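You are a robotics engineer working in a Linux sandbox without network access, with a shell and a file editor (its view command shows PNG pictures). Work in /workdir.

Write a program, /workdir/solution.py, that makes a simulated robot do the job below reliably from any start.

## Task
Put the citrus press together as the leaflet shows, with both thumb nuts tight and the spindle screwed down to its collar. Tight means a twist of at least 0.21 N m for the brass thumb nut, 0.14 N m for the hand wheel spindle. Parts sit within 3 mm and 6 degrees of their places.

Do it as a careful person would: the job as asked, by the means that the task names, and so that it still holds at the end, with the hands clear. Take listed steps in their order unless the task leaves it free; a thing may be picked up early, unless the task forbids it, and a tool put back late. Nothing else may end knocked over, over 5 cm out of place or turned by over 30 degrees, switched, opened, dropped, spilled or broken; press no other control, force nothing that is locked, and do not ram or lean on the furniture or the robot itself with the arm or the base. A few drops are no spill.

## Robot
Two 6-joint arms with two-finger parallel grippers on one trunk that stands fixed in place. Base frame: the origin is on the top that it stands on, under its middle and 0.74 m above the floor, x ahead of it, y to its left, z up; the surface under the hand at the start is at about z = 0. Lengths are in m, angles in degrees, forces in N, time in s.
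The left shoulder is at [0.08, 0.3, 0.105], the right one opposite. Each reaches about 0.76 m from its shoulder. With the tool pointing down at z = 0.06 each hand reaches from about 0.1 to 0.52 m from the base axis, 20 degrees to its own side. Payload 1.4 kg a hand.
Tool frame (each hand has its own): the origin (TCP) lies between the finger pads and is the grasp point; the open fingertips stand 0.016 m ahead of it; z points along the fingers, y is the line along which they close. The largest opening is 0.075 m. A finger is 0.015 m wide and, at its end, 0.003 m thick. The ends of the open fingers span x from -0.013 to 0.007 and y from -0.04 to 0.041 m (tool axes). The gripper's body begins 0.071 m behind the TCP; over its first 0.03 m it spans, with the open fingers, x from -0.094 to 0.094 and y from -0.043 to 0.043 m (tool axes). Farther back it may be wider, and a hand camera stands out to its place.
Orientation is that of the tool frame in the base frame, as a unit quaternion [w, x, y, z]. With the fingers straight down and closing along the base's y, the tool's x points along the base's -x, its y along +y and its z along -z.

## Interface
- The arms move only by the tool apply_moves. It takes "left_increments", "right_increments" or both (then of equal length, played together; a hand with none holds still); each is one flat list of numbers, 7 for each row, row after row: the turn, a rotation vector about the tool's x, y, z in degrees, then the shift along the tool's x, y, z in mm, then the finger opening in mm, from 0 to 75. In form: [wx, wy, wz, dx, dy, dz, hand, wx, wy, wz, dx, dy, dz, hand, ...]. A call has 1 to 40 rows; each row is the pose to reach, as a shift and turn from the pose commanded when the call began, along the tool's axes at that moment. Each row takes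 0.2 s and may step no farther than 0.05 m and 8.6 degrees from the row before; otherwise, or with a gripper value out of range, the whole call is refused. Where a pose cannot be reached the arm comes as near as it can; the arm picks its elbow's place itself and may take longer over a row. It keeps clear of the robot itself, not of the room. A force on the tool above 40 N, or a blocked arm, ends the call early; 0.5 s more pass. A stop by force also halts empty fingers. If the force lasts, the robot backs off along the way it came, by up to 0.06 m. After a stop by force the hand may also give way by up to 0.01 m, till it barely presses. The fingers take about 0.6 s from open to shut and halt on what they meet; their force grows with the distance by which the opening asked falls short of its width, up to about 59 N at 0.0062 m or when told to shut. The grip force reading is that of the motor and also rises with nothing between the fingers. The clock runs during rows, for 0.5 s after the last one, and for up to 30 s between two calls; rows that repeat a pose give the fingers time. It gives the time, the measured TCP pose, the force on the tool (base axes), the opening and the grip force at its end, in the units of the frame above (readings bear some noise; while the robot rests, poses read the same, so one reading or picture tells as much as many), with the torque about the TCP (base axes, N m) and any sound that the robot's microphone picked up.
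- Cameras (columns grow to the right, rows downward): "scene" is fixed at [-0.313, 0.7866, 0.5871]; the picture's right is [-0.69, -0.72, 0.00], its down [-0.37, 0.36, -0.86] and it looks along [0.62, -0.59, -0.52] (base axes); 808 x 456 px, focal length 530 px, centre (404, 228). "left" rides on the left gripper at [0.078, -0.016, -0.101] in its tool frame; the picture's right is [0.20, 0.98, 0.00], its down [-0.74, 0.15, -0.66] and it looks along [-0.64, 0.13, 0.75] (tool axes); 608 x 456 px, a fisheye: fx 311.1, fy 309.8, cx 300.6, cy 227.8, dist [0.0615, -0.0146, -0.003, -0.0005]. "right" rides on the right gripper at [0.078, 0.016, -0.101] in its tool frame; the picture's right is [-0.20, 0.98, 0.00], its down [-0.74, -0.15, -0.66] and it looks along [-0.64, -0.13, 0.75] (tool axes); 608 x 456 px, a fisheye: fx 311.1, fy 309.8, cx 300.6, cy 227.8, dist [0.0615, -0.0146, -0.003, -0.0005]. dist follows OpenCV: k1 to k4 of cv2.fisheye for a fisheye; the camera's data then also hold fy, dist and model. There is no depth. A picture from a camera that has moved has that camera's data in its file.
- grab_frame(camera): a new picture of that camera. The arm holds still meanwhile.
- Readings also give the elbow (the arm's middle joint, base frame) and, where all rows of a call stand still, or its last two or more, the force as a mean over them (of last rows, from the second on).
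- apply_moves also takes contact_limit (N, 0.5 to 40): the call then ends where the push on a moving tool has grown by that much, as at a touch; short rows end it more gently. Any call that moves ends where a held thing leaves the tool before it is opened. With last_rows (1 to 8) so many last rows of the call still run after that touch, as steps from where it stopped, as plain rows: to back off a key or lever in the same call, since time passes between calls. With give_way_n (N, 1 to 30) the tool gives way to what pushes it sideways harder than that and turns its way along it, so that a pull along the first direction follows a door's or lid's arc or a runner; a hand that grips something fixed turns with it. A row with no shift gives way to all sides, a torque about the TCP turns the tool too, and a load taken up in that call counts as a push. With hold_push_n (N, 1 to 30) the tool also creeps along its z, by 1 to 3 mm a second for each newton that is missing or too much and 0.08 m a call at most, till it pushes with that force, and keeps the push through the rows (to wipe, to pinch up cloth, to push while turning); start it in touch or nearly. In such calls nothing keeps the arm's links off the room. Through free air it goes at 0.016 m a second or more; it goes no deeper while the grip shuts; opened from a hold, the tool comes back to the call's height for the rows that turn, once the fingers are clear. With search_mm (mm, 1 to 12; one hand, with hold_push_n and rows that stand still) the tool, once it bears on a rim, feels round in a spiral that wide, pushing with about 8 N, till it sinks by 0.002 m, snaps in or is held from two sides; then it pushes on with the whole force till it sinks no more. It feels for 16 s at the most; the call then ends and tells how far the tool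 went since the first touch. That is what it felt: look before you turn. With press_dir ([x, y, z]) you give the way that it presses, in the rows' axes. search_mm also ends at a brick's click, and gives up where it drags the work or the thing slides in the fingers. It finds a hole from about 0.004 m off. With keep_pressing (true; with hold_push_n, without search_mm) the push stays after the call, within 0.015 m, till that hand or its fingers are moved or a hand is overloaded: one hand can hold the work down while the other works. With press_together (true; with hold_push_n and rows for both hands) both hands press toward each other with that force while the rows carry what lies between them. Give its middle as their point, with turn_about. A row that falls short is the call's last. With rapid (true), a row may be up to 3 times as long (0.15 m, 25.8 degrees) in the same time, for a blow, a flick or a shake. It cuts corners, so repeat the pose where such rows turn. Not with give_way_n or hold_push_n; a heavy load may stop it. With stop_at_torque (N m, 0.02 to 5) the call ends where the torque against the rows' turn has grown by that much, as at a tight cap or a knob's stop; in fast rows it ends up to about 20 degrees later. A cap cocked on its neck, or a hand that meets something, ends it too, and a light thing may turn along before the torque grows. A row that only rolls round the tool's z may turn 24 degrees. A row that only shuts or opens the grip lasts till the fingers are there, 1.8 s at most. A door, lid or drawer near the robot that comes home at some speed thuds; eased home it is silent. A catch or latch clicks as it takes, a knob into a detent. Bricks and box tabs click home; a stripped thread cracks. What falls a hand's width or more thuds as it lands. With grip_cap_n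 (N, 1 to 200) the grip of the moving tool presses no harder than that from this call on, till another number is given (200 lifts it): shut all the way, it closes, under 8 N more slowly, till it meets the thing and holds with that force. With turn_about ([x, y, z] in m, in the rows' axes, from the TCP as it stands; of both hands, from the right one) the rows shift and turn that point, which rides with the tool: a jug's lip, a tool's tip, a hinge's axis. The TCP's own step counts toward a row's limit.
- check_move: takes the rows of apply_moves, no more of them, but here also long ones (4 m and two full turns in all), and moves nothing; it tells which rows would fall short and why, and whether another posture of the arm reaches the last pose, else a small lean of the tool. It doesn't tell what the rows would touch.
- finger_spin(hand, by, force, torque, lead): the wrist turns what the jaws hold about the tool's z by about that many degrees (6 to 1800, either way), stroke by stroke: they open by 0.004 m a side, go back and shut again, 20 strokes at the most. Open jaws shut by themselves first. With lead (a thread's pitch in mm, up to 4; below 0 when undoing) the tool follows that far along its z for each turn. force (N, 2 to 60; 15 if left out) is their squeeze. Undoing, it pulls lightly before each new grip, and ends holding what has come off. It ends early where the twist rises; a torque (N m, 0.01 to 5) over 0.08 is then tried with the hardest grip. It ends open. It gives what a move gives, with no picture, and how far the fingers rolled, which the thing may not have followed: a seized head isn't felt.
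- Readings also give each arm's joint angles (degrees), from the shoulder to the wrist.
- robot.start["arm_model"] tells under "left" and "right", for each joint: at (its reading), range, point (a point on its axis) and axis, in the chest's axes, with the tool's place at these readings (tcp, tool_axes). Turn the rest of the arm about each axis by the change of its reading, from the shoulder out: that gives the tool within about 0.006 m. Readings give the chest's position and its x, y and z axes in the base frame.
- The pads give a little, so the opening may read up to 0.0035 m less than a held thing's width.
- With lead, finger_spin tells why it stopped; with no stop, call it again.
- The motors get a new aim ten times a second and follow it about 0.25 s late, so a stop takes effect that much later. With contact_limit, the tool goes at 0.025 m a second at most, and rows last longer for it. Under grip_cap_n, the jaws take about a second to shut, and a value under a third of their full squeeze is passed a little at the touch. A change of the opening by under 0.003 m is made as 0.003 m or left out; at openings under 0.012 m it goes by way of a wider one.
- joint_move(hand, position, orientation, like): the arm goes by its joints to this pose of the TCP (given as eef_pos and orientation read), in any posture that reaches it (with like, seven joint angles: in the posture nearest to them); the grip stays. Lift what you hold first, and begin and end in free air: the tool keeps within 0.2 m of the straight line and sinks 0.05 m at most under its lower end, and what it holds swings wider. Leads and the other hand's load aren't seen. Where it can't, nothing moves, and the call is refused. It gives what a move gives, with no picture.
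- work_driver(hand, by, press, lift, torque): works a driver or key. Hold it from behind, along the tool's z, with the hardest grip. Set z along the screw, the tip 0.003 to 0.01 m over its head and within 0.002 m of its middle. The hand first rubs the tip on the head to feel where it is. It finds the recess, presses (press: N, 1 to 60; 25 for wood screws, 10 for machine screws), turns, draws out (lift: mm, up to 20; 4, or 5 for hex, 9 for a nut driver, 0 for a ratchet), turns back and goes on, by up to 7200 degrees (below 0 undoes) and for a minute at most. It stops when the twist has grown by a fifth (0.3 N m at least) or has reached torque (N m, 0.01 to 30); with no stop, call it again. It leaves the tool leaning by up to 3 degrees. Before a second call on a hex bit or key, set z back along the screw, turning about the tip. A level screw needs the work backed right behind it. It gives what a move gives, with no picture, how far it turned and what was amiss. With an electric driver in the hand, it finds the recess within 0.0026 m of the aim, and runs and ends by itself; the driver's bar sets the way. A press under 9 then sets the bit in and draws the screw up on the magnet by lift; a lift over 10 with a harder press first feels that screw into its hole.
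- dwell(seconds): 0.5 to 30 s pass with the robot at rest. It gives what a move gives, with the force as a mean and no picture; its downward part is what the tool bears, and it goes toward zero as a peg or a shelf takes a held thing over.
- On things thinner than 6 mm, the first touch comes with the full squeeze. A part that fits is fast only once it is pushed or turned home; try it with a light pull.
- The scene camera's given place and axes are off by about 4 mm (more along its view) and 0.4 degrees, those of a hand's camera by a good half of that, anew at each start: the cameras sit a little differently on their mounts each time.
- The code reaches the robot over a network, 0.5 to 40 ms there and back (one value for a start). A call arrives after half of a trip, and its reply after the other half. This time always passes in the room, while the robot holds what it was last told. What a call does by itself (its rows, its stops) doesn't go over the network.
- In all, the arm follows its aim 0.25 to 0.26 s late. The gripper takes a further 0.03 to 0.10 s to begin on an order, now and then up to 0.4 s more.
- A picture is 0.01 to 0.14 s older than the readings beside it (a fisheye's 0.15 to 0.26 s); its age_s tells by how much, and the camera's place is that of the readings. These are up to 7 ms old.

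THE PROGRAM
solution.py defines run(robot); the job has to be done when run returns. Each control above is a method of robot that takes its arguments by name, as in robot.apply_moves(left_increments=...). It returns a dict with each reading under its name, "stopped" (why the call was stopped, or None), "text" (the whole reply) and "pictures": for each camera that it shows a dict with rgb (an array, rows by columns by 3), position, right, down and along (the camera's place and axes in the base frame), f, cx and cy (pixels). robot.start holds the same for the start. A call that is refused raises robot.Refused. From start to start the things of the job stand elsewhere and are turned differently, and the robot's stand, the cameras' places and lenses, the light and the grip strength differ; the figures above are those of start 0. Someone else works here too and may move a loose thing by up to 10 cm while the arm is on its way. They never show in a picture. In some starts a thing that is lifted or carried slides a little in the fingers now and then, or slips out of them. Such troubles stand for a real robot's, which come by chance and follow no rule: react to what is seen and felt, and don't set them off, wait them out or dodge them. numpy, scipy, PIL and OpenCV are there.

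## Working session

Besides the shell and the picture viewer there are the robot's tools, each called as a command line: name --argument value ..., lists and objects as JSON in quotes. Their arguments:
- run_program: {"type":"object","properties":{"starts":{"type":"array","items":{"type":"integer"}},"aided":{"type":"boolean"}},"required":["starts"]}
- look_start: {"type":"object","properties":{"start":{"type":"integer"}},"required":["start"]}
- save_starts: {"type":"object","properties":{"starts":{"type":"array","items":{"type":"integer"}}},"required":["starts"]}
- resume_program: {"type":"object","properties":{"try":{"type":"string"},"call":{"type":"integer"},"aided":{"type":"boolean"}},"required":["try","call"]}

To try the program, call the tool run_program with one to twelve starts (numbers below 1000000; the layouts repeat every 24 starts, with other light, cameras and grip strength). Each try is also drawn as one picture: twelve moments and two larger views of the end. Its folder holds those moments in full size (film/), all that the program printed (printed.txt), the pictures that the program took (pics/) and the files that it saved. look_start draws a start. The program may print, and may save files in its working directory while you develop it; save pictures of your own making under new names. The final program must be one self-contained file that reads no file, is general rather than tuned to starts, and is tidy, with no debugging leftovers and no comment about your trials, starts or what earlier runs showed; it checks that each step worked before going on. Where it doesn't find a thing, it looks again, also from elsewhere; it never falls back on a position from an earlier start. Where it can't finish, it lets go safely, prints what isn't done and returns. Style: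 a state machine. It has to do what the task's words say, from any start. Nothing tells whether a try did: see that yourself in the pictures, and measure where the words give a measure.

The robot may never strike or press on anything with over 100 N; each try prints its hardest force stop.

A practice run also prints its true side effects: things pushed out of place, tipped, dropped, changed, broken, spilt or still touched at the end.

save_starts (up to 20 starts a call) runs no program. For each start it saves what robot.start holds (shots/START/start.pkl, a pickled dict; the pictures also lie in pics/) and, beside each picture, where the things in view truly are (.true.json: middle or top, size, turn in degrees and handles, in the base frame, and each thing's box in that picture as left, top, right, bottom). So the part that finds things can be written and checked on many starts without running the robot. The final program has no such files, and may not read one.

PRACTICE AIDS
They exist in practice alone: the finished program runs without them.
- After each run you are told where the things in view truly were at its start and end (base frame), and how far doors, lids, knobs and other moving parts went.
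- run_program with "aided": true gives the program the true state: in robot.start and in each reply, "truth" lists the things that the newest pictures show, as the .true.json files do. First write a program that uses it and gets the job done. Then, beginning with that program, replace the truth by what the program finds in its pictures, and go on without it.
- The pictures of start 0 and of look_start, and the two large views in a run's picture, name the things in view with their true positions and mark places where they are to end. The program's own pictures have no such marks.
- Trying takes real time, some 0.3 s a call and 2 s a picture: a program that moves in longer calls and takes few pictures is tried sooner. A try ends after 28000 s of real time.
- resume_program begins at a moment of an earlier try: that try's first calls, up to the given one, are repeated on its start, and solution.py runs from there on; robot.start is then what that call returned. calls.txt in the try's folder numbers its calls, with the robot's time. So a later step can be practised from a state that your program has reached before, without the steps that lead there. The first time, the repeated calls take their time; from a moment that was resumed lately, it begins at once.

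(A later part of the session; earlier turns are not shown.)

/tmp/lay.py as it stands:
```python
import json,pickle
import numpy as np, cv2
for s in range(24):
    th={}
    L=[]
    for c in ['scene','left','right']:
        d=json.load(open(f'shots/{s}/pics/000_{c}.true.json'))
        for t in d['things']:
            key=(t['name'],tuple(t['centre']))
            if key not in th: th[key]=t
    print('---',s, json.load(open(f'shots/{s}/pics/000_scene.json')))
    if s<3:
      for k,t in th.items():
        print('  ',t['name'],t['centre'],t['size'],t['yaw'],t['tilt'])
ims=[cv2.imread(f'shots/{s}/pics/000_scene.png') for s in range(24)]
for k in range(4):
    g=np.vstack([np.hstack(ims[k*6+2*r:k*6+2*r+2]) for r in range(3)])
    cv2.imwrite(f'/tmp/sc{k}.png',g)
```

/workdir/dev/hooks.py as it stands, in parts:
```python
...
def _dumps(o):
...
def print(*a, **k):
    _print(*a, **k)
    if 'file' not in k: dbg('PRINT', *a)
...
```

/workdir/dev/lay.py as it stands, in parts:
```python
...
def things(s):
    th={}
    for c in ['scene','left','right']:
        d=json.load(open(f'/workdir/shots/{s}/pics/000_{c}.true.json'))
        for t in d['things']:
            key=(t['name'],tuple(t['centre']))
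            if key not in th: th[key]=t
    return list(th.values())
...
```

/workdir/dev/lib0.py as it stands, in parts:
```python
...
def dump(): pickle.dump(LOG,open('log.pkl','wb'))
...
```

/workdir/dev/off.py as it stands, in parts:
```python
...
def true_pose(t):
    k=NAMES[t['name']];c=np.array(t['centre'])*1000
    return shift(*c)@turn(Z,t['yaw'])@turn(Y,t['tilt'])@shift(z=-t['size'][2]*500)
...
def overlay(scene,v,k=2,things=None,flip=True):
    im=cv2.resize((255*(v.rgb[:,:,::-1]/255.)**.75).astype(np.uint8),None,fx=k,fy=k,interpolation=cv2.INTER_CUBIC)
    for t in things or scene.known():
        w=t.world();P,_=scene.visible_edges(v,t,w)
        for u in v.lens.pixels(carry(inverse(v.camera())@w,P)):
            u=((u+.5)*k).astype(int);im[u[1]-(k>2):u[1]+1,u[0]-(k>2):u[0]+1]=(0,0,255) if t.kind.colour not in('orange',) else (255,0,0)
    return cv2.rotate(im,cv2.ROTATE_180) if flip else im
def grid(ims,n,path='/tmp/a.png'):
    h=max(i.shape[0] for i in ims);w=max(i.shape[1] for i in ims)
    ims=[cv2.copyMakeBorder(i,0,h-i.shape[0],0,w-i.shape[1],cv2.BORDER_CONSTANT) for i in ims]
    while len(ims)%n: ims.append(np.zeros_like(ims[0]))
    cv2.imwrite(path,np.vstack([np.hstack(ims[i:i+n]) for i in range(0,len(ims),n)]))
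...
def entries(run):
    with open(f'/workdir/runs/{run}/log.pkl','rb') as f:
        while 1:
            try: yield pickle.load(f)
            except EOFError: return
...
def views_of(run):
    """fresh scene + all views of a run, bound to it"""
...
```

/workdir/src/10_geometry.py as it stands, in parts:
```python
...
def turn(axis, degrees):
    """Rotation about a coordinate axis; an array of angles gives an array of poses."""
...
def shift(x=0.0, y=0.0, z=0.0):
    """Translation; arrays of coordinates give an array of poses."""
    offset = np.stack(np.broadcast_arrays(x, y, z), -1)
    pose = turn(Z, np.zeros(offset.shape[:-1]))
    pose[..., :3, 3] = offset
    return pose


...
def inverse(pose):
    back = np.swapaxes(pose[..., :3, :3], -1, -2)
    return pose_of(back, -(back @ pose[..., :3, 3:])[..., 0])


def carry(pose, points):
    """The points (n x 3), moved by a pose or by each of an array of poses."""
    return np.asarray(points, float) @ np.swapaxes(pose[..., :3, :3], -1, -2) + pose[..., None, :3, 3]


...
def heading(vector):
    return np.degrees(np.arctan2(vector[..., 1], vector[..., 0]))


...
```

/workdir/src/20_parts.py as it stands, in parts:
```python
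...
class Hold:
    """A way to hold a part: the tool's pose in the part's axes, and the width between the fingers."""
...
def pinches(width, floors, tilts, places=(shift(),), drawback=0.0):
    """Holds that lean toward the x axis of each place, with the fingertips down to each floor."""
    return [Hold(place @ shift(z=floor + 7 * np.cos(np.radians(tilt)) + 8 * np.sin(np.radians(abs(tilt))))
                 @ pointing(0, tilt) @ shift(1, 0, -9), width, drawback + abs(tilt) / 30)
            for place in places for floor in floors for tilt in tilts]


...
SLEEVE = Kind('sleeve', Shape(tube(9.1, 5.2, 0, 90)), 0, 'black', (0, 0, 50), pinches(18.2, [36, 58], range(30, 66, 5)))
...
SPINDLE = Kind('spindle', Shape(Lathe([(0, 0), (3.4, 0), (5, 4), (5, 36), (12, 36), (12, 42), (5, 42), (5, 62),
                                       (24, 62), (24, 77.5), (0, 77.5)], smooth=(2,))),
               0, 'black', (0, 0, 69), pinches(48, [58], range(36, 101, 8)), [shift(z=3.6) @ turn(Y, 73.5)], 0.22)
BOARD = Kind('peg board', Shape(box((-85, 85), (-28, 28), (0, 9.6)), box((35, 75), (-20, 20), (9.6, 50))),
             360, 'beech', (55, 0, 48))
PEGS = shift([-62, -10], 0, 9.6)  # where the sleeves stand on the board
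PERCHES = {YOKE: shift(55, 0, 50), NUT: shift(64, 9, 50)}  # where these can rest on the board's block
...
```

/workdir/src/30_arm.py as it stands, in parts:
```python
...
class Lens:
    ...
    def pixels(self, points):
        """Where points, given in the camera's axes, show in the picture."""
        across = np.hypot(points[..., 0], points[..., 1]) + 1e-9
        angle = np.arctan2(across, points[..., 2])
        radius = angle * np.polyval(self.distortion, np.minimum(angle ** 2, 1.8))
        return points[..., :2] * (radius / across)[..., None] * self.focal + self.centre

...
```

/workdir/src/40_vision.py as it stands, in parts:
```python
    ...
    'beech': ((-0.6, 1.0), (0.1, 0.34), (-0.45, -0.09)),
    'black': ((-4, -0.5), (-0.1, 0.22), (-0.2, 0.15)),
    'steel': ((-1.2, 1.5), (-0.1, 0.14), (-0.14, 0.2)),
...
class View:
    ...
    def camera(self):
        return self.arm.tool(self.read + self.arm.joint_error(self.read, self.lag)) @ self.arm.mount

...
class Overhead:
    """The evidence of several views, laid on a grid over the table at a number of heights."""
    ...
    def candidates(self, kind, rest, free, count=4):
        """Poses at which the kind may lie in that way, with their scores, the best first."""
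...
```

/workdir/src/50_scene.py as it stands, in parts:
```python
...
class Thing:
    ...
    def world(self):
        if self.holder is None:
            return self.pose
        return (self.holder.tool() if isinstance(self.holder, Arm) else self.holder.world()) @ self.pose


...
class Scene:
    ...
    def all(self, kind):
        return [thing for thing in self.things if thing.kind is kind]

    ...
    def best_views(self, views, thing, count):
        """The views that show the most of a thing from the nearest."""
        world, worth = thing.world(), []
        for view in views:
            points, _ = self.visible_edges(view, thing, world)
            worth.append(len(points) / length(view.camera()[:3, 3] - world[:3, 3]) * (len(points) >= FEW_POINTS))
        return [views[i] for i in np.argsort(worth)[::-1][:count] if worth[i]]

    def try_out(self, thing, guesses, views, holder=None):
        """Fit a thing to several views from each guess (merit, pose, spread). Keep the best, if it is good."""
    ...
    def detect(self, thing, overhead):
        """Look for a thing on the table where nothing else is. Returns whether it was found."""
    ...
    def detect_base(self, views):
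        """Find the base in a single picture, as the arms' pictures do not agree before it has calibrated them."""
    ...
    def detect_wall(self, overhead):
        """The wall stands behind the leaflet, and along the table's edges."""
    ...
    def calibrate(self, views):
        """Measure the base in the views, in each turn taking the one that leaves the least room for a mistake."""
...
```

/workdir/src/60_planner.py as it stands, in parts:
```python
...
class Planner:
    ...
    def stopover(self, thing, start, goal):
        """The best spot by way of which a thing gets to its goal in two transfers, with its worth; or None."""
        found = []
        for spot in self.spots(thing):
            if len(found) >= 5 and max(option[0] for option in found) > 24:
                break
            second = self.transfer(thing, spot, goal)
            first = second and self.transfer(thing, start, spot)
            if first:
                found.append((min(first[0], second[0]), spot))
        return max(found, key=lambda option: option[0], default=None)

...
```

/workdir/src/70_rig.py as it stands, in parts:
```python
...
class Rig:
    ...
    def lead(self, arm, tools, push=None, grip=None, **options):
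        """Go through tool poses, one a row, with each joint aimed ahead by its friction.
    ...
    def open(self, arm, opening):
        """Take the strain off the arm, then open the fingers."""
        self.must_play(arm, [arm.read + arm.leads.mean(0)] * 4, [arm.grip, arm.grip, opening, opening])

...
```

```bash
cd /workdir; cat src/70_rig.py src/80_lookout.py; cat dev/hooks.py dev/off.py dev/det.py dev/feas.py dev/see.py
```

```text
# ---------------------------------------------------------------------------------------------
# Moving and looking
# ---------------------------------------------------------------------------------------------
MAX_ROWS = 40


def row_lengths(tools):
    """The steps between tool poses, as shares of the longest row that is used."""
    steps = twist_of(inverse(tools[:-1]) @ tools[1:])
    return np.maximum(length(steps[:, :3]) / 7.5, length(steps[:, 3:]) / 42)


def easing(count):
    """Shares of a way for about so many rows, with a gentle end."""
    shares = np.arange(1, count + 1) / count
    return np.r_[shares[:-1], 1 - 0.4 / count, 1 - 0.12 / count, 1] if count > 1 else shares


class Rig:
    def __init__(self, robot, scene, planner):
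        self.robot, self.scene, self.planner = robot, scene, planner

    def play(self, arm, aims, grip=None, **options):
        """Send rows of joint aims (as the robot reckons them), with one opening for all or one for each.

        Returns why they were cut short, if they were.
        """
        grips = np.broadcast_to(arm.grip if grip is None else np.clip(grip, 0, OPEN), len(aims))
        aims = np.vstack([arm.aim, aims])
        pieces = np.ceil(row_lengths(arm.drawn_tool(aims)) / 1.11).clip(1).astype(int)
        aims = np.vstack([np.linspace(a, b, count + 1)[1:] for a, b, count in zip(aims, aims[1:], pieces)])
        grips, arm.grip = np.repeat(grips, pieces), float(grips[-1])
        for first in range(0, len(aims), MAX_ROWS):
            batch = aims[first:first + MAX_ROWS]
            rows = twist_of(inverse(arm.drawn_tool(arm.aim)) @ arm.drawn_tool(batch))
            rows = np.c_[rows, grips[first:first + MAX_ROWS]]
            try:
                reply = self.robot.apply_moves(**{arm.name + '_increments': rows.round(4).ravel().tolist()}, **options)
            except self.robot.Refused as refusal:
                raise Setback(f'the move was refused ({refusal})') from None
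            for each in self.scene.arms:
                each.take(reply)
            self.scene.moved(arm, arm.read)
            cut = reply['stopped'] or next((key for key in reply if 'out of reach' in key), None)
            arm.aim = arm.read.copy() if cut else batch[-1]
            if cut:
                return cut
        return None

    def must_play(self, arm, aims, grip=None, **options):
        cut = self.play(arm, aims, grip, **options)
        if cut:
            raise Setback(f'the {arm.name} arm was stopped ({cut})')

    def follow(self, arm, stops, grip=None):
        """Go through postures on straight joint moves, easing in and out of each."""
        aims, here = [], arm.aim
        for stop in stops:
            line = np.linspace(here, arm.reading_for(stop) + arm.leads.mean(0), 60)
            steps = np.maximum(row_lengths(arm.drawn_tool(line)), np.abs(line[1] - line[0]).max() / 9) + 1e-6
            covered = np.r_[0, np.cumsum(steps)]
            count = int(np.ceil(covered[-1] + 1.2))
            speeds = np.minimum(1, 0.4 * np.minimum(np.arange(count) + 1, count - np.arange(count)))
            shares = np.interp(np.cumsum(speeds) / speeds.sum() * covered[-1], covered, np.linspace(0, 1, len(line)))
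            aims.append(here + shares[:, None] * (line[-1] - here))
            here = line[-1]
        self.must_play(arm, np.vstack(aims + [here]), grip)

    def travel(self, arm, goal, grip=None):
        self.follow(arm, self.planner.route(arm, goal), grip)

    def rise(self, arm):
        """Lift a hand straight up out of whatever is round it, tilting it no more than it must."""
        tool, stops = arm.tool(), []
        out = turn(Z, heading(tool[:3, 3] - arm.foot[:3, 3]))
        tools = out @ turn(Y, -np.arange(0.0, 50)) @ inverse(out) @ tool
        for height in np.arange(tool[Z, 3] + 25, TALLEST + 65, 25):
            tools[:, :3, 3] = [*tool[:2, 3], height]
            q = arm.solve(tools)
            stops.append(q[np.argmax(arm.leeway(q) > 2)])
        self.must_play(arm, arm.reading_for(np.array(stops)))
        self.follow(arm, [HIGH + [arm.q[0], 0, 0, 0, 0, 0]])

    def park(self, arm):
        """Draw an arm in, high up and turned a little outward."""
        parked = HIGH + [35 * arm.side, 0, 0, 0, 0, 0]
        if np.abs(arm.q - parked).max() > 8:
            self.travel(arm, parked)

    def slide(self, arm, tools, pace=10.0, **manner):
        """Move the tool on straight lines through poses, by `pace` mm a row; the manner is that of `lead`."""
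        path = [arm.tool()]
        for index, tool in enumerate(tools):
            start, way = path[-1], twist_of(inverse(path[-1]) @ tool)
            count = int(np.ceil(max(length(way[3:]) / pace, length(way[:3]) / min(0.7 * pace, 7), 0.1)))
            shares = easing(count) if index == len(tools) - 1 else np.arange(1, count + 1) / count
            path += list(start @ twisted(shares[:, None] * way))
        return self.lead(arm, np.array(path[1:]), **manner)

    def lead(self, arm, tools, push=None, grip=None, **options):
        """Go through tool poses, one a row, with each joint aimed ahead by its friction.

        A new opening is taken up before the move. With a push (N, downward) the tool is taken to
        touch something; without, the joints' leads are corrected by how well they arrive.
        """
        q = arm.solve(tools)
        if (arm.leeway(q) < -1.5).any():
            raise Setback(f'the {arm.name} arm cannot reach there')
        reads, middle = np.vstack([arm.read, arm.reading_for(q)]), arm.leads.mean(0)
        reached, ways = arm.read, [np.zeros(6)]
        for read in reads[1:]:
            moving = np.abs(read - reached) > 0.035
            ways.append(np.where(moving, np.sign(read - reached), ways[-1]))
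            reached = np.where(moving, read, reached)
        aims = reads[1:] + middle + np.array(ways[1:]) * (arm.leads[1] - middle)
        aims = np.vstack([aims, aims[-1], reads[-1] + middle])
        if push:
            aims += push * arm.yielding(q[-1]) * np.minimum(np.arange(1, len(aims) + 1) / 3, 1)[:, None]
        if grip is not None:
            aims = np.vstack([np.tile(arm.read + middle, (3, 1)), aims])
            grip = np.r_[arm.grip, np.full(len(aims) - 1, grip)]
        cut = self.play(arm, np.clip(aims, *(arm.limits + [-1.5, 1.5]).T), grip, **options)
        if push is None and not cut:
            change = np.clip(0.7 * (reads[-1] - arm.read), -0.3, 0.3) * np.abs(ways[-1])
            arm.leads += change * (0.6 + 0.4 * ways[-1] * [[-1], [1]])
            middle, half = arm.leads.mean(0), np.clip((arm.leads[1] - arm.leads[0]) / 2, 0.4 * FRICTION, 1.8 * FRICTION)
            arm.leads = np.clip(middle, -2.5, 2.5) + half * [[-1], [1]]
        return cut

    def glide(self, arm, tools, pace=14.0, **manner):
        """Slide, where nothing should stop the arm."""
        cut = self.slide(arm, tools, pace, **manner) if len(tools) else None
        if cut:
            raise Setback(f'the {arm.name} arm was stopped ({cut})')

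    def settle(self, arm, tool, points, tolerance):
        """Nudge the tool till some points (in its axes) are where that pose has them, above all sideways."""
        for nudges in range(5):
            miss = length((carry(arm.tool(), points) - carry(tool, points)) * [1, 1, 0.4]).max()
            if miss < tolerance * (1 + 0.15 * nudges):
                break
            self.glide(arm, [tool], 5)

    def shut(self, arm, force):
        self.must_play(arm, [arm.aim] * 3, 0, grip_cap_n=force)

    def open(self, arm, opening):
        """Take the strain off the arm, then open the fingers."""
        self.must_play(arm, [arm.read + arm.leads.mean(0)] * 4, [arm.grip, arm.grip, opening, opening])

    def look(self, arm):
        picture = self.robot.grab_frame(camera=arm.name)['pictures'][arm.name]
        return View(arm, self.scene.other(arm), picture['rgb'])


class Lookout:
    """Finds things on the table, with both hands' cameras."""

    def __init__(self, scene, planner, rig):
        self.scene, self.planner, self.rig = scene, planner, rig
        xy = np.stack(np.meshgrid(np.arange(-190, 800, 35), np.arange(-700, 740, 35)), -1).reshape(-1, 2)
        self.points = np.c_[xy, np.full(len(xy), 12.0)]
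        self.begin()

    def begin(self, near=None):
        """Start a new search with no pictures, above all round a place."""
        self.views, self.near = [], near

    def wanted(self):
        """How much a further picture of each point of the table is wanted."""
        scene, points = self.scene, self.points
        reach = np.min([length(points - arm.foot[:3, 3]) for arm in scene.arms], 0)
        wanted = np.clip((720 - reach) / 120, 0, 1) * scene.free(points[:, :2])
        if self.near is None:
            wanted *= 0.25 + np.exp(-(length((points - [320, 50, 0]) * [1, 0.65, 0]) / 350) ** 2)
        else:
            wanted *= 0.03 + np.exp(-(length((points - self.near)[:, :2]) / 130) ** 2)
        return wanted * np.exp(-sum(self.planner.sight_lines(view, points) for view in self.views) / 0.6)

    def sweep(self, arms, count):
        """Take so many pictures with each arm."""
        for arm in arms:
            self.rig.park(self.scene.other(arm))
            wanted = self.wanted()
            for _ in range(count):
                q = self.planner.vantage(arm, self.points, wanted)
                if q is not None and self.visit(arm, q):
                    wanted *= np.exp(-self.planner.sight_lines(self.views[-1], self.points) / 0.6)

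    def go(self, arm, q):
        """Take an arm to a viewpoint, if there is a way."""
        try:
            stops = self.planner.route(arm, q)
        except Setback:
            return False
        self.rig.follow(arm, stops, OPEN)
        return True

    def visit(self, arm, q):
        arrived = self.go(arm, q)
        if arrived:
            self.views.append(self.rig.look(arm))
        return arrived

    def study_base(self, arms, count):
        """Calibrate the arms by pictures of the base, from postures unlike those so far."""
        base = self.scene.base
        for arm in arms:
            self.rig.park(self.scene.other(arm))
            for _ in range(count):
                points = carry(base.world(), [(x, y, z) for x in (-80, 80) for y, z in ((-55, 16), (55, 16), (0, 130))])
                so_far = np.array([view.read for view in self.views if view.arm is arm] or [arm.read])
                q = self.planner.viewpoint(arm, points, (270, 430), elevations=(30, 80), subjects=[base], unlike=so_far)
                if q is not None and self.visit(arm, q):
                    self.scene.calibrate(self.views[-1:])

    def missing(self):
        return [thing for thing in self.scene.things if thing.pose is None]

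    def recognise(self):
        """Look for the missing things in the pictures so far."""
        scene = self.scene
        overhead = Overhead(scene, self.views)
        board, = scene.all(BOARD)
        for thing in self.missing():
            if thing.kind is SLEEVE and board.pose is not None:
                pegs = [peg for peg in board.world() @ PEGS if all(
                    length(other.world()[:3, 3] - peg[:3, 3]) > 20 for other in scene.known() if other.kind is SLEEVE)]
                if scene.try_out(thing, [(0.2, peg, [1, 1, 0.02, 2, 2, 0.5]) for peg in pegs], self.views):
                    continue
            scene.detect(thing, overhead)




# ===== DEV HOOKS =====
import pickle, io, time, os, sys, zlib, traceback
np.set_printoptions(precision=2, linewidth=200, suppress=True)
_G = globals()
def _named():
    out = {}
    for k, v in _G.items():
        if isinstance(v, (Kind, Shape)) or (isinstance(v, type) and v.__module__ == Kind.__module__): out[id(v)] = k
    return out
class _P(pickle.Pickler):
    def __init__(s, f): super().__init__(f); s.named = _named()
    def persistent_id(s, o):
        if isinstance(o, _Robot): return 'robot'
        if isinstance(o, type): return None
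        return s.named.get(id(o))
    def reducer_override(s, o):
        if isinstance(o, type) and id(o) in s.named: return eval, (s.named[id(o)], _Glob())
        return NotImplemented
class _Glob: pass
def _dumps(o):
    f = io.BytesIO(); named = _named()
    class P(pickle.Pickler):
        def persistent_id(s, x):
            if isinstance(x, _Robot): return 'robot'
            return named.get(id(x))
        def reducer_override(s, x):
            if not isinstance(x, type) and id(type(x)) in named and hasattr(x, '__dict__') and not isinstance(x, BaseException):
                d = dict(x.__dict__)
                if isinstance(x, View): d['rgb'] = cv2.imencode('.png', x.rgb)[1] if _KEEP_RGB[0] else None
                if isinstance(x, Scene): d.pop('fixtures')
                return object.__new__, (type(x),), d
            return NotImplemented
    P(f, 4).dump(o)
    return f.getvalue()
_KEEP_RGB = [True]
def _loads(b, robot=None):
    class U(pickle.Unpickler):
        def persistent_load(s, k): return robot if k == 'robot' else _G[k]
    return U(io.BytesIO(b)).load()
class _Robot:
    def __init__(s, r, calls=0): s.r = r; s.start = r.start; s.Refused = r.Refused; s.calls = calls; s.last = r.start; s.truth = r.start.get('truth'); s.t = r.start.get('time_s', 0)
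    def __getattr__(s, n):
        def f(**k):
            s.calls += 1
            rep = getattr(s.r, n)(**k)
            if n != 'grab_frame': s.last = rep
            if rep.get('truth'): s.truth = rep['truth']
            s.t = rep.get('time_s', s.t)
            _log(('call', s.calls, n, k, {a: b for a, b in rep.items() if a not in ('pictures', 'text', 'truth')}, rep['text'] if rep.get('stopped') or 'sound' in str(list(rep)) else None))
            return rep
        return f
def _log(e):
    with open('log.pkl', 'ab') as f: pickle.dump(e, f)
def dbg(*a):
    with open('dbg.txt', 'a') as f: print(f'[{_R[0].calls} {_R[0].t:.0f}s]' if _R[0] else '', *a, file=f)
_R = [None]
_look = Rig.look
def _look_logged(self, arm):
    v = _look(self, arm); v.call = self.robot.calls
    _KEEP_RGB[0] = True
    _log(('view', self.robot.calls, zlib.compress(_dumps((self.scene, v)), 1), self.robot.truth))
    return v
Rig.look = _look_logged
def _truth_errors(job):
    T = _R[0].truth or []
    names = {'press base': BASE, 'steel juice cup': CUP, 'yellow pulp sieve': SIEVE, 'funnel cradle': CRADLE, 'press funnel': FUNNEL, 'orange reamer cone': CONE, 'press dome': DOME, 'green yoke': YOKE, 'long black sleeve': SLEEVE, 'hand wheel spindle': SPINDLE, 'brass thumb nut': NUT, 'beech peg board': BOARD, 'leaflet': LEAFLET}
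    e = job.errand
    if not e or e.thing.pose is None: return ''
    c = [np.array(t['centre']) * 1000 - carry(e.thing.world(), [e.thing.kind.shape.middle])[0] for t in T if names.get(t['name']) is e.thing.kind]
    b = [np.array(t['centre']) * 1000 - carry(job.scene.base.world(), [BASE.shape.middle])[0] for t in T if t['name'] == 'press base']
    if b: job._off = b[0]
    return (min(c, key=length) - getattr(job, '_off', 0)).round(1) if c else ''
def _enter(self, state):
    _KEEP_RGB[0] = state.__name__ in ('find_base', 'find_parts', 'search')
    views = self.lookout.views
    if not _KEEP_RGB[0]: self.lookout.views = []
    os.makedirs('snap', exist_ok=True) if False else None
    _log(('state', _R[0].calls, state.__name__, zlib.compress(_dumps(self), 1)))
    self.lookout.views = views
    e = self.errand; t0 = time.process_time()
    dbg(state.__name__, *((e.thing.name, e.arm.name, 'tilt %.0f' % angle_between(e.hold.tool[:3, 2], -np.eye(3)[2]), 'w', e.hold.width, 'relay' * (e.spot is not None)) if e and state.__name__ == 'reach' else ()), 'cpu %.0f' % t0)
    if state.__name__ in STOP_AT: return None
    return state()
STOP_AT = []
Job.enter = _enter
_measure = Scene.measure
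def _measure_logged(self, view, things=None):
    o = _measure(self, view, things)
    if sys._getframe(1).f_code.co_name not in ('try_out',):
        dbg('    see', getattr(view, 'call', ''), view.arm.name[0], ' '.join('%s:%.2f' % (t.name[:4], s.agreement) for t, s in o.items()))
    return o
Scene.measure = _measure_logged
_print = print
def print(*a, **k):
    _print(*a, **k)
    if 'file' not in k: dbg('PRINT', *a)
def tr(name, z=.1):
    return [(np.round(np.array(t['centre']) * 1000).astype(int).tolist(), t['yaw'], t['tilt']) for t in _R[0].truth or [] if name in t['name'] and t['centre'][2] > z]
RESUME = None
def run(robot):
    if RESUME:
        ent = []
        with open(f'/workdir/runs/{RESUME[0]}/log.pkl', 'rb') as f:
            while True:
                try: e = pickle.load(f)
                except EOFError: break
                if e[0] == 'start': start = e[1]
                if e[0] == 'state' and e[1] == RESUME[1]: ent.append(e)
        e = ent[0] if len(RESUME) < 3 else ([x for x in ent if x[2] == RESUME[2]] or ent)[-1]
        robot = _R[0] = _Robot(robot, e[1]); _log(('start', start))
        job = _loads(zlib.decompress(e[3]), robot); job.scene.fixtures = Scene(start).fixtures
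        for v in job.lookout.views: v.rgb = cv2.imdecode(v.rgb, 1)
        def same(h, kind): return next((x for x in kind.holds if np.allclose(x.tool, h.tool)), h)
        job.steps = STEPS[len(STEPS) - len(job.steps):] if job.steps else []
        state = getattr(job, RESUME[2] if len(RESUME) > 2 else e[2])
    else:
        robot = _R[0] = _Robot(robot); _log(('start', dict(robot.start)))
        job = Job(robot); state = job.get_up
    try: job.run(state)
    finally: job.lookout.views = []; _log(('state', robot.calls, 'end', zlib.compress(_dumps(job), 1))); _print('time', round(robot.t), 'cpu', round(time.process_time()), 'left', [s.kind.name for s in job.steps][:2])
"""offline helpers: load the src library and replay recorded pictures"""
import pickle,glob,sys,time,numpy as np,cv2
sys.path.insert(0,'/workdir/dev')
for f in sorted(glob.glob('/workdir/src/*.py')): exec(compile(open(f).read(),f,'exec'))
np.set_printoptions(precision=2,linewidth=220,suppress=True)
NAMES={'press base':BASE,'steel juice cup':CUP,'yellow pulp sieve':SIEVE,'funnel cradle':CRADLE,'press funnel':FUNNEL,'orange reamer cone':CONE,'press dome':DOME,'green yoke':YOKE,'long black sleeve':SLEEVE,'hand wheel spindle':SPINDLE,'brass thumb nut':NUT,'beech peg board':BOARD,'leaflet':LEAFLET}
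def true_pose(t):
    k=NAMES[t['name']];c=np.array(t['centre'])*1000
    return shift(*c)@turn(Z,t['yaw'])@turn(Y,t['tilt'])@shift(z=-t['size'][2]*500)
def old_views(run,scene):
    import lib0
    L=pickle.load(open(f'/workdir/runs/{run}/log.pkl','rb'));V=[];arms={a.name:a for a in scene.arms}
    for e in L:
        if e[0]=='move':
            for a in scene.arms: a.take(e[4])
            arms[e[1]].aim=lib0.ik(e[1],e[2],e[3])
        if e[0]=='pic':
            p=dict(e[3]);p['rgb']=cv2.imdecode(p['png'],1)[:,:,::-1].copy();v=View(p,arms[e[1]],scene.other(arms[e[1]]));v.truth=e[5];v.tag=e[2];V.append(v)
    return V
def start_of(s): return pickle.load(open(f'/workdir/shots/{s}/start.pkl','rb'))
def overlay(scene,v,k=2,things=None,flip=True):
    im=cv2.resize((255*(v.rgb[:,:,::-1]/255.)**.75).astype(np.uint8),None,fx=k,fy=k,interpolation=cv2.INTER_CUBIC)
    for t in things or scene.known():
        w=t.world();P,_=scene.visible_edges(v,t,w)
        for u in v.lens.pixels(carry(inverse(v.camera())@w,P)):
            u=((u+.5)*k).astype(int);im[u[1]-(k>2):u[1]+1,u[0]-(k>2):u[0]+1]=(0,0,255) if t.kind.colour not in('orange',) else (255,0,0)
    return cv2.rotate(im,cv2.ROTATE_180) if flip else im
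def grid(ims,n,path='/tmp/a.png'):
    h=max(i.shape[0] for i in ims);w=max(i.shape[1] for i in ims)
    ims=[cv2.copyMakeBorder(i,0,h-i.shape[0],0,w-i.shape[1],cv2.BORDER_CONSTANT) for i in ims]
    while len(ims)%n: ims.append(np.zeros_like(ims[0]))
    cv2.imwrite(path,np.vstack([np.hstack(ims[i:i+n]) for i in range(0,len(ims),n)]))
def seed(scene,T,noise=0):
    used=set()
    for t in T:
        if t['name'] not in NAMES: continue
        th=[x for x in scene.all(NAMES[t['name']]) if x not in used][0];used.add(th)
        th.true=true_pose(t);scene.put(th,shift(*RANDOM.normal(size=2)*noise)@th.true,None,[.02,.02,3*bool(th.kind.period),3+noise,3+noise,.1] if th.kind is not SPINDLE else [2,2,3,3,3,1])
import zlib,io
_hk=open('/workdir/dev/hooks.py').read()
exec(_hk[:_hk.index('class _Robot')].replace("_G = globals()","_G = globals()\nclass _Robot: pass"))
def entries(run):
    with open(f'/workdir/runs/{run}/log.pkl','rb') as f:
        while 1:
            try: yield pickle.load(f)
            except EOFError: return
def snap(e,start):
    sc,v=_loads(zlib.decompress(e[2]));sc.fixtures=Scene(start).fixtures;v.rgb=cv2.imdecode(v.rgb,1);v.truth=e[3];return sc,v
def views_of(run):
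    """fresh scene + all views of a run, bound to it"""
    V=[]
    for e in entries(run):
        if e[0]=='start': st=e[1];sc=Scene(st)
        if e[0]=='view':
            _,v=snap(e,st);v.arm=sc.arms[v.arm.side<0];v.lens=v.arm.lens;v.arm_balls=getattr(v,'arm_balls',None) or v.other_arm;V.append(v)
    T={(t['name'],tuple(t['centre'])):t for t in st.get('truth',[])+[t for v in V for t in v.truth or []]}
    return sc,V,list(T.values()),st
def why(sc,arm,q,opening,ignore=()):
    c,r=arm.balls(q,opening);c=c[0];out=[((c[:,2]-r)[30:].min(),'floor',(c[:,2]-r)[30:].argmin()+30)]
    for n,(sh,p) in [('fix',f) for f in sc.fixtures]+[(t.name,(t.kind.shape,t.world())) for t in sc.known() if t not in ignore]:
        g=(sh.gap(carry(inverse(p),c))-r)[:-4 if n=='fix' else None];out.append((g.min(),n,g.argmin()))
    return [(round(g),n,int(i),c[i].round().astype(int).tolist()) for g,n,i in sorted(out)[:2]]
exec(open('/workdir/dev/off.py').read())
def errs(sc,T):
    tb=true_pose([t for t in T if t['name']=='press base'][0]);d=sc.base.pose[:3,3]-tb[:3,3];out={}
    for th in sc.things:
        if th.pose is None: out[th]=None;continue
        c=carry(th.world(),[th.kind.shape.middle])[0]-d
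        e=[c-np.array(t['centre'])*1000 for t in T if NAMES.get(t['name']) is th.kind]
        out[th]=min(e,key=length) if e else np.full(3,np.nan)
    return out
def short(th): return th.name[:4]
if __name__=='__main__':
  for run in sys.argv[1:]:
    sc,V,T,st=views_of(run);t=time.time()
    sc.detect_base(V[:16]);sc.calibrate(V[16:]);oh=Overhead(sc,V);sc.detect_wall(oh);oh=Overhead(sc,V)
    for th in sc.things[2:]:
        if th.kind is SLEEVE:
            b=sc.things[2]
            if b.pose is not None: sc.try_out(th,[(0.2,b.pose@PEGS[sc.all(SLEEVE).index(th)],[1,1,0,2,2,.5])],V)
        else: sc.detect(th,oh)
    e=errs(sc,T)
    print(run,round(time.time()-t),heading(sc.walls[0,:3]).round(),' '.join(f"{short(th)}:{'NONE' if x is None else '%.2f/%.0f'%(th.agreement,length(x[:2]))}" for th,x in e.items()))
exec(open('/workdir/dev/off.py').read())
from lay import things
for s in map(int,sys.argv[1:]):
    st=start_of(s);sc=Scene(st);T=things(s);seed(sc,T);pl=Planner(sc);pl.floor=CRUISE;lf=sc.things[1]
    a=np.radians(-45 if lf.pose is None or abs(heading(lf.pose[:3,1]))>25 else 0);sc.walls=np.array([[np.cos(a),np.sin(a),0,690 if a==0 else 545]])
    if sc.base.pose is None: print(s,'no base');continue
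    out=[];t0=time.time()
    sp=sc.all(SPINDLE)[0]
    if sp.pose is not None: sp.pose=None
    for step in STEPS:
        c=[t for t in sc.all(step.kind) if not t.fitted];th=c[0];goal=Place(sc.base.pose@step.seat,step.narrows[0]-step.seat[2,3]+7,step.twist>0)
        if th.pose is None: out.append(th.name[:4]+'?')
        else:
            r=pl.transfer(th,Place(th.world()),goal)
            if r: out.append('%s:%s%d/%.0f'%(th.name[:4],r[1].name[0],angle_between(r[2].tool[:3,2],-np.eye(3)[2]).round(),r[0]))
            else:
                t=time.time();sp=pl.stopover(th,Place(th.world()),goal);out.append(th.name[:4].upper()+(':relay%.0fs/%.0f/z%.0f'%(time.time()-t,sp[0],sp[1].world[2,3]) if sp is not None else ':FAIL'))
        if step.twist:
            b=pl.best_swing(th,goal,[]);out.append('(%s%d %d)'%(b[0].name[0],angle_between(b[1].tool[:3,2],-np.eye(3)[2]).round(),b[3].max()) if b else '(NOSWING)')
        sc.put(th,goal.world,sc.base,[0]*6);th.fitted=True
    print(s,round(time.time()-t0)," ".join(out[-7:]),flush=True)
"""see.py RUN call[:zoom] ... -> /tmp/a.png : pictures with the scene (after measuring) drawn in"""
exec(open('/workdir/dev/off.py').read())
run=sys.argv[1];want={int(a.split(':')[0]):a.split(':')[1:] for a in sys.argv[2:]};ims=[]
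for e in entries(run):
    if e[0]=='start': st=e[1]
    if e[0]=='view' and e[1] in want:
        sc,v=snap(e,st);o=sc.measure(v);z=want[e[1]]
        print(e[1],v.arm.name,{t.name:(round(float(s.agreement),2),s.count) for t,s in o.items()})
        if z:
            th=[t for t in sc.known() if t.name.startswith(z[0])];held=[t for t in th if isinstance(t.holder,Arm)]
            u=[v.lens.pixels(carry(inverse(v.camera())@t.world(),[t.kind.shape.middle]))[0] for t in held or th]
            u=min(u,key=lambda u:length(u-v.lens.centre));k=int(z[1]) if len(z)>1 else 4
            im=overlay(sc,v,k,flip=False);x,y=(u*k).astype(int);x=np.clip(x,300,im.shape[1]-300);y=np.clip(y,225,im.shape[0]-225)
            im=cv2.rotate(im[y-225:y+225,x-300:x+300],cv2.ROTATE_180)
        else: im=overlay(sc,v,1)
        ims.append(cv2.putText(im.copy(),str(e[1]),(5,20),0,.6,(0,255,255),2))
grid(ims,2 if len(ims)>1 else 1)
```

```bash
cd /workdir; cat dev/fake.py; cat dev/x1.py | head -50; cat dev/lay.py | head -14; ls runs | tail -20; python3 - <<'E'
exec(open('/workdir/dev/off.py').read())
for e in entries('014_start2'):
    if e[0]=='call' and e[2]=='apply_moves': last=e
print(last[4])
E
```

```text
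"""a kinematic fake robot for catching plain errors"""
import pickle,numpy as np,sys,os
def fake(G,s):
    st=pickle.load(open(f'/workdir/shots/{s}/start.pkl','rb'))
    sys.path.insert(0,'/workdir/dev');os.chdir('/workdir');from lay import things
    st['truth']=things(s);os.makedirs('/tmp/fk',exist_ok=True);os.chdir('/tmp/fk');os.system('rm -f /tmp/fk/*')
    class F:
        class Refused(Exception):pass
        start=st
        def __init__(s):
            s.sc=G['Scene'](st);s.rep={k:v for k,v in st.items() if k!='pictures'}
        def apply_moves(s,**k):
            for a in s.sc.arms:
                r=k.get(a.name+'_increments')
                if r is None: continue
                r=np.reshape(r,(-1,7));assert len(r)<=40
                P=G['twisted'](np.vstack([np.zeros(6),r[:,:6]]));d=G['twist_of'](G['inverse'](P[:-1])@P[1:]);assert G['length'](d[:,:3]).max()<8.6 and G['length'](d[:,3:]).max()<50,d
                T=a.drawn_tool(a.read)@P[-1];q=a.read=G['joint_angles'](a.drawn_root,T)
                s.rep[a.name+'_joint angles']=[-a.side*q[0],q[1],0,q[2],q[3],90+a.side*q[4],-a.side*q[5]];s.rep[a.name+'_eef_pos']=T[:3,3]/1000;s.rep[a.name+'_opening']=r[-1,6]/1000
                s.rep['time_s']+=.5+.2*len(r)
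            return dict(s.rep)
        def grab_frame(s,camera): return {'pictures':st['pictures'],'text':''}
    return F()
if __name__=='__main__':
    G={'__name__':'sol'};import types;m=types.ModuleType('sol');sys.modules['sol']=m;exec(compile(open('/workdir/solution.py').read(),'solution.py','exec'),m.__dict__)
    for s in sys.argv[1:]: m.run(fake(m.__dict__,int(s)))
RESUME=('012_start2',336,'st')
def st(self):
    e,rig,sc=self.errand,self.rig,self.scene;arm=e.arm;th=e.thing;other=sc.other(arm)
    rise=self.goal()[1]
    points = np.vstack([carry(th.world(), self.key_points()) + [0, 0, z] for z in (-12, 0, 12)])
    self.watch(points,[th,sc.base])
    hold=Hold(inverse(th.pose),28,0)
    (tools,),(ease,)=self.planner.options(arm,th,self.goal()[0]@e.turned@shift(z=2),rise,[hold])
    dbg('ease',ease.round())
    n=0
    while ease[n+1]>14: n+=1
    m=0
    while ease[m-1]>14: m-=1
    dbg('range',n*7.5,m*7.5)
    rig.park(other)
    t0=e.turned
    def at(a,h):
        e.turned=t0@turn(Z,a);return self.tool_for(h)
    rig.glide(arm,[at(a,rise) for a in np.arange(1,n+1)*7.5])
    a0,a1=n*7.5,m*7.5
    sc.measure(rig.look(arm))
    for _ in range(2): rig.glide(arm,[at(a0,rise-3)],3)
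    def state(tag):
        s=sc.measure(rig.look(arm)).get(th)
        L=rig.robot.last
        dbg(tag,'h %.2f'%self.height(),(th.world()-self.goal()[0])[:2,3],'open %.1f'%arm.opening,arm.squeeze,'T',L[arm.name+'_ft_torque'],'F',L[arm.name+'_force'],tr('nut'),tr('base'),[k for k in L if 'sound' in k and L[k]],L['stopped'] or '')
    state('lined')
    rig.slide(arm,[at(a0,11)],2,free=False,push=1);state('down')
    rig.slide(arm,[at(a0,min(self.height(),11))@shift(*p) for p in [(.7,0,0),(0,1,0),(-.7,0,0),(0,-1,0),(0,0,0)]],1,free=False,push=3);state('jiggle')
    rig.slide(arm,[at(a0,self.height())],1,free=False,push=5);state('push')
    h=self.height()
    for k in range(30):
        A=np.linspace(a0,a1,int((a0-a1)/(4 if k==0 else 7.5))+1)
        q=arm.solve(np.array([at(a,h-1.5*(a0-a)/360) for a in A[1:]]))
        rig.lead(arm,q,False,push=3 if k<3 else 0)
        dq=(q[-1]-q[-2])/(A[-2]-A[-1])
        state('stroke %d tq %.2f'%(k,(STIFFNESS*(arm.aim-arm.read))@dq));h=self.height()
        if k==0: pose=th.pose
        w=th.world();rig.grip(arm,50);sc.put(th,self.goal()[0]@shift(z=h),sc.base,[.5,.5,0,.3,.3,.7])
        def at(a,h): return self.goal()[0]@shift(z=h)@t0@turn(Z,a)@inverse(pose)
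        rig.lead(arm,arm.solve(np.array([at(a,h+1+3*np.sin(np.pi*(a0-a)/(a0-a1))) for a in A[::-1][1:]])))
        state('   back');h=self.height()
        rig.grip(arm,0,15 if k>1 else 30)
        sc.put(th,th.world(),arm,[.5,.5,0,.3,.3,.3])
        if h<0.5:
            self.n=getattr(self,'n',0)+1
            if self.n>3: break
Job.st=st
import json,pickle
import numpy as np, cv2
def things(s):
    th={}
    for c in ['scene','left','right']:
        d=json.load(open(f'/workdir/shots/{s}/pics/000_{c}.true.json'))
        for t in d['things']:
            key=(t['name'],tuple(t['centre']))
            if key not in th: th[key]=t
    return list(th.values())
if __name__=='__main__':
  tiles=[]
  S=400
  def P(x,y): return (int(270-y*S),int(310-x*S))
009_start13
009_start2
010_start2
011_start24
011_start25
011_start26
011_start27
011_start28
011_start29
011_start30
011_start31
011_start32
011_start33
011_start34
011_start35
012_start0
012_start2
012_start4
013_start2
014_start2
{'stopped': None, 'time_s': 878.7, 'left_eef_pos': [0.1816, 0.0174, 0.2446], 'left_orientation': [0.352, 0.107, 0.928, -0.054], 'left_force': [-0.1, -0.1, 0.3], 'left_mean force': [0.28, 0.92, -0.9], 'left_ft_torque': [-0.04, -0.03, 0.06], 'left_opening': 0.0273, 'left_gripper_force': 12.6, 'left_joint angles': [79.8, -3.1, 0.0, 83.9, 78.2, 126.9, 59.6], 'left_elbow': [0.061, 0.2938, 0.3691], 'right_eef_pos': [0.2067, -0.4039, 0.3368], 'right_orientation': [0.456, 0.298, 0.827, -0.14], 'right_force': [-0.7, 0.2, 0.7], 'right_mean force': [-0.04, -0.02, 0.03], 'right_ft_torque': [0.02, 0.04, -0.02], 'right_opening': 0.0751, 'right_gripper_force': 0.0, 'right_joint angles': [-34.5, -40.6, 0.0, 92.1, 71.7, 92.0, 4.1], 'right_elbow': [-0.0649, -0.2139, 0.306], "left joints allow a turn about the tool's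 z of": [190.0, -50.0], 'chest position': [0.0002, 0.0, 0.1049], 'chest axes': [[1.0, 0.0, 0.0], [0.0, 1.0, 0.0], [0.0, 0.0, 1.0]]}
```

```bash
cd /workdir; python3 - <<'E'
import re
p='src/40_vision.py';s=open(p).read()
s=s.replace("'black': ((-4, -0.5), (-0.1, 0.22), (-0.2, 0.15)),","'black': ((-4, -0.33), (-0.1, 0.22), (-0.22, 0.15)),");open(p,'w').write(s)
p='src/20_parts.py';s=open(p).read()
s=s.replace("""               0, 'black', (0, 0, 69), pinches(48, [58], range(36, 101, 8)), [shift(z=3.6) @ turn(Y, 73.5)], 0.22)""",
"""               0, 'black', (0, 0, 69),
               pinches(48, [58], range(36, 101, 8))
               + [Hold(shift(24, 0, 69.75) @ turn(Y, -90) @ turn(Z, roll), 15.5, 0) for roll in (90, -90)],
               [shift(z=3.6) @ turn(Y, 73.5)], 0.22)""");open(p,'w').write(s)
p='src/60_planner.py';s=open(p).read()
s=s.replace("if len(found) >= 5 and max(option[0] for option in found) > 24:","if len(found) >= 5 and max(option[0] for option in found) > 29 - len(found):");open(p,'w').write(s)
p='src/70_rig.py';s=open(p).read()
s=s.replace("def lead(self, arm, tools, push=None, grip=None, **options):","def lead(self, arm, tools, push=None, grip=None, relax=True, **options):")
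s=s.replace("aims = np.vstack([aims, aims[-1], reads[-1] + middle])","aims = np.vstack([aims, aims[-1], reads[-1] + middle if relax else aims[-1]])");open(p,'w').write(s)
E
(python3 dev/det.py 011_start24 011_start25 011_start26 011_start27 011_start28 011_start29 > /tmp/d1.txt 2>&1 &  python3 dev/det.py 011_start30 011_start31 011_start32 011_start33 011_start34 011_start35 > /tmp/d2.txt 2>&1; wait); sleep 5; cat /tmp/d1.txt /tmp/d2.txt
```

```text
011_start24 18 -1.0 base:0.00/0 leaf:0.59/6 peg :0.62/1 yoke:0.57/1 siev:0.73/1 cone:0.58/2 nut:0.71/2 nut:0.60/2 slee:0.59/1 slee:0.57/1 spin:0.49/168 crad:0.71/2 funn:0.57/2 cup:0.51/2 dome:0.36/4
011_start25 16 -0.0 base:0.00/0 leaf:0.55/4 peg :0.76/1 yoke:0.68/1 siev:0.61/2 cone:0.71/1 nut:0.80/1 nut:0.70/2 slee:0.75/1 slee:0.70/1 spin:0.34/2 crad:0.76/1 funn:0.59/1 cup:0.59/3 dome:0.49/1
011_start26 18 -0.0 base:0.00/0 leaf:0.65/3 peg :0.75/0 yoke:0.71/2 siev:0.65/4 cone:0.61/2 nut:0.78/1 nut:0.64/0 slee:0.65/1 slee:0.66/1 spin:0.38/2 crad:0.78/3 funn:0.68/0 cup:0.56/3 dome:0.50/3
011_start27 19 -0.0 base:0.00/0 leaf:0.69/4 peg :0.79/3 yoke:0.66/2 siev:0.82/2 cone:0.69/2 nut:0.83/3 nut:0.78/1 slee:0.75/2 slee:0.69/2 spin:0.35/4 crad:0.71/2 funn:0.66/1 cup:0.69/2 dome:0.46/4
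011_start28 12 -45.0 base:0.00/0 leaf:0.58/6 peg :0.66/5 yoke:0.53/2 siev:0.74/2 cone:0.68/4 nut:0.83/2 nut:0.74/3 slee:0.65/3 slee:0.69/4 spin:0.33/4 crad:0.73/1 funn:0.66/3 cup:0.62/3 dome:0.46/5
011_start29 14 -45.0 base:0.00/0 leaf:0.62/3 peg :0.66/4 yoke:0.64/5 siev:0.77/2 cone:0.65/6 nut:0.79/2 nut:0.71/6 slee:0.73/4 slee:0.79/4 spin:0.45/4 crad:0.65/6 funn:0.67/5 cup:0.61/4 dome:0.70/4
011_start30 16 1.0 base:0.00/0 leaf:0.64/2 peg :0.74/2 yoke:0.68/1 siev:0.71/1 cone:0.63/1 nut:0.81/3 nut:0.74/1 slee:0.67/1 slee:0.60/2 spin:0.43/4 crad:0.72/1 funn:0.72/2 cup:0.65/2 dome:0.67/2
011_start31 15 -0.0 base:0.00/0 leaf:0.62/3 peg :0.80/3 yoke:0.69/2 siev:0.76/3 cone:0.64/2 nut:0.86/1 nut:0.80/2 slee:0.62/3 slee:0.73/3 spin:0.35/2 crad:0.73/0 funn:0.53/5 cup:0.65/1 dome:0.57/3
011_start32 17 -0.0 base:0.00/0 leaf:0.64/3 peg :0.73/2 yoke:0.69/1 siev:0.79/1 cone:0.64/2 nut:0.86/2 nut:0.82/3 slee:0.74/1 slee:0.70/1 spin:0.39/2 crad:0.75/3 funn:0.69/2 cup:0.70/2 dome:0.56/4
011_start33 10 -47.0 base:0.00/0 leaf:0.71/7 peg :0.41/7 yoke:0.47/5 siev:0.76/3 cone:0.66/4 nut:0.77/3 nut:0.72/13 slee:0.52/6 slee:0.54/6 spin:0.24/296 crad:0.42/13 funn:0.70/5 cup:0.53/4 dome:0.50/8
011_start34 18 -0.0 base:0.00/0 leaf:0.63/2 peg :0.74/2 yoke:0.64/0 siev:0.69/2 cone:0.61/3 nut:0.86/1 nut:0.76/2 slee:0.77/2 slee:0.78/2 spin:0.43/2 crad:0.69/1 funn:0.52/2 cup:0.62/1 dome:0.61/3
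011_start35 19 -0.0 base:0.00/0 leaf:0.66/4 peg :0.64/1 yoke:0.54/3 siev:0.61/2 cone:0.64/1 nut:0.74/1 nut:0.68/1 slee:0.57/2 slee:0.56/2 spin:0.27/634 crad:0.55/1 funn:0.49/1 cup:0.55/3 dome:0.52/2
```

```bash
cd /workdir; cat > dev/spd.py <<'E'
exec(open('/workdir/dev/det.py').read().split("if __name__")[0])
ims=[]
for run in sys.argv[1:]:
    sc,V,T,st=views_of(run)
    sc.detect_base(V[:16]);sc.calibrate(V[16:]);oh=Overhead(sc,V);sc.detect_wall(oh);oh=Overhead(sc,V)
    for th in sc.things[2:]:
        if th.kind is SLEEVE:
            b=sc.things[2]
            if b.pose is not None: sc.try_out(th,[(0.2,b.pose@PEGS[sc.all(SLEEVE).index(th)],[1,1,0,2,2,.5])],V)
        elif th.kind is not SPINDLE: sc.detect(th,oh)
    pickle.dump((_dumps((sc,V)),T,st),open(f'/tmp/{run}.pkl','wb'))
    th=sc.all(SPINDLE)[0];t=[t for t in T if 'spindle' in t['name']]
    tb=true_pose([t for t in T if t['name']=='press base'][0]);d=sc.base.pose[:3,3]-tb[:3,3]
    print(run,[(x['centre'],x['yaw'],x['tilt']) for x in t],d)
    for m,p in oh.candidates(SPINDLE,SPINDLE.rests[0],sc.free): print('  ',round(m,2),carry(p,[SPINDLE.shape.middle])[0],heading(p[:3,2]))
    sc.detect(th,oh);print('  ->',th.agreement,None if th.pose is None else carry(th.pose,[SPINDLE.shape.middle])[0])
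    def crops():
        for v in sc.best_views(V,th,2):
            u=v.lens.pixels(carry(inverse(v.camera())@th.world(),[th.kind.shape.middle]))[0];k=3
            im=overlay(sc,v,k,flip=False);x,y=(u*k).astype(int);x=np.clip(x,200,im.shape[1]-200);y=np.clip(y,150,im.shape[0]-150)
            ims.append(cv2.rotate(im[y-150:y+150,x-200:x+200],cv2.ROTATE_180))
    if th.pose is not None: crops()
    if t:
        th.pose=shift(*d)@true_pose(t[0]);crops()
grid(ims,4)
E
rm -f /tmp/a.png; python3 dev/spd.py 011_start24 011_start35 011_start33
```

```text
011_start24 [([0.22, -0.296, 0.016], -31.0, 72)] [ 9.24 -3.48 -0.5 ]
   0.15 [ 82.15 354.01  14.61] 88.32766222681671
   0.14 [  73.1  -362.01   14.61] -88.22257776364086
   0.13 [ 224.96 -298.22   14.61] -149.3724977668217
   0.13 [ 393.8  -657.24   14.61] -13.483786648642067
  -> 0.4917189730447069 [  73.1  -361.06   14.36]
011_start35 [([0.569, 0.037, 0.016], 82.0, 72)] [-7.21  0.22 -0.44]
   0.19 [  67.1  -356.01   14.61] -88.22257776364086
   0.16 [501.73 324.31  14.61] 81.53322667090774
   0.15 [ 64.15 357.01  14.61] 88.32766222681671
   0.14 [  60.95 -218.25   14.61] -176.5502399904576
  -> 0.26498970400513144 [  65.35 -356.76   14.36]
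011_start33 [([0.206, -0.214, 0.016], -94.0, 72)] [ 22.61 -13.77  -0.5 ]
   0.15 [198.43 130.59  14.61] 47.56104889136285
   0.15 [ 82.15 357.01  14.61] 88.32766222681671
   0.14 [ 238.99 -233.38   14.61] 101.91653333863468
   0.13 [ 83.29 450.49  14.61] 129.09427556227058
  -> 0.5351816185256805 [ 79.15 358.2   14.38]
```

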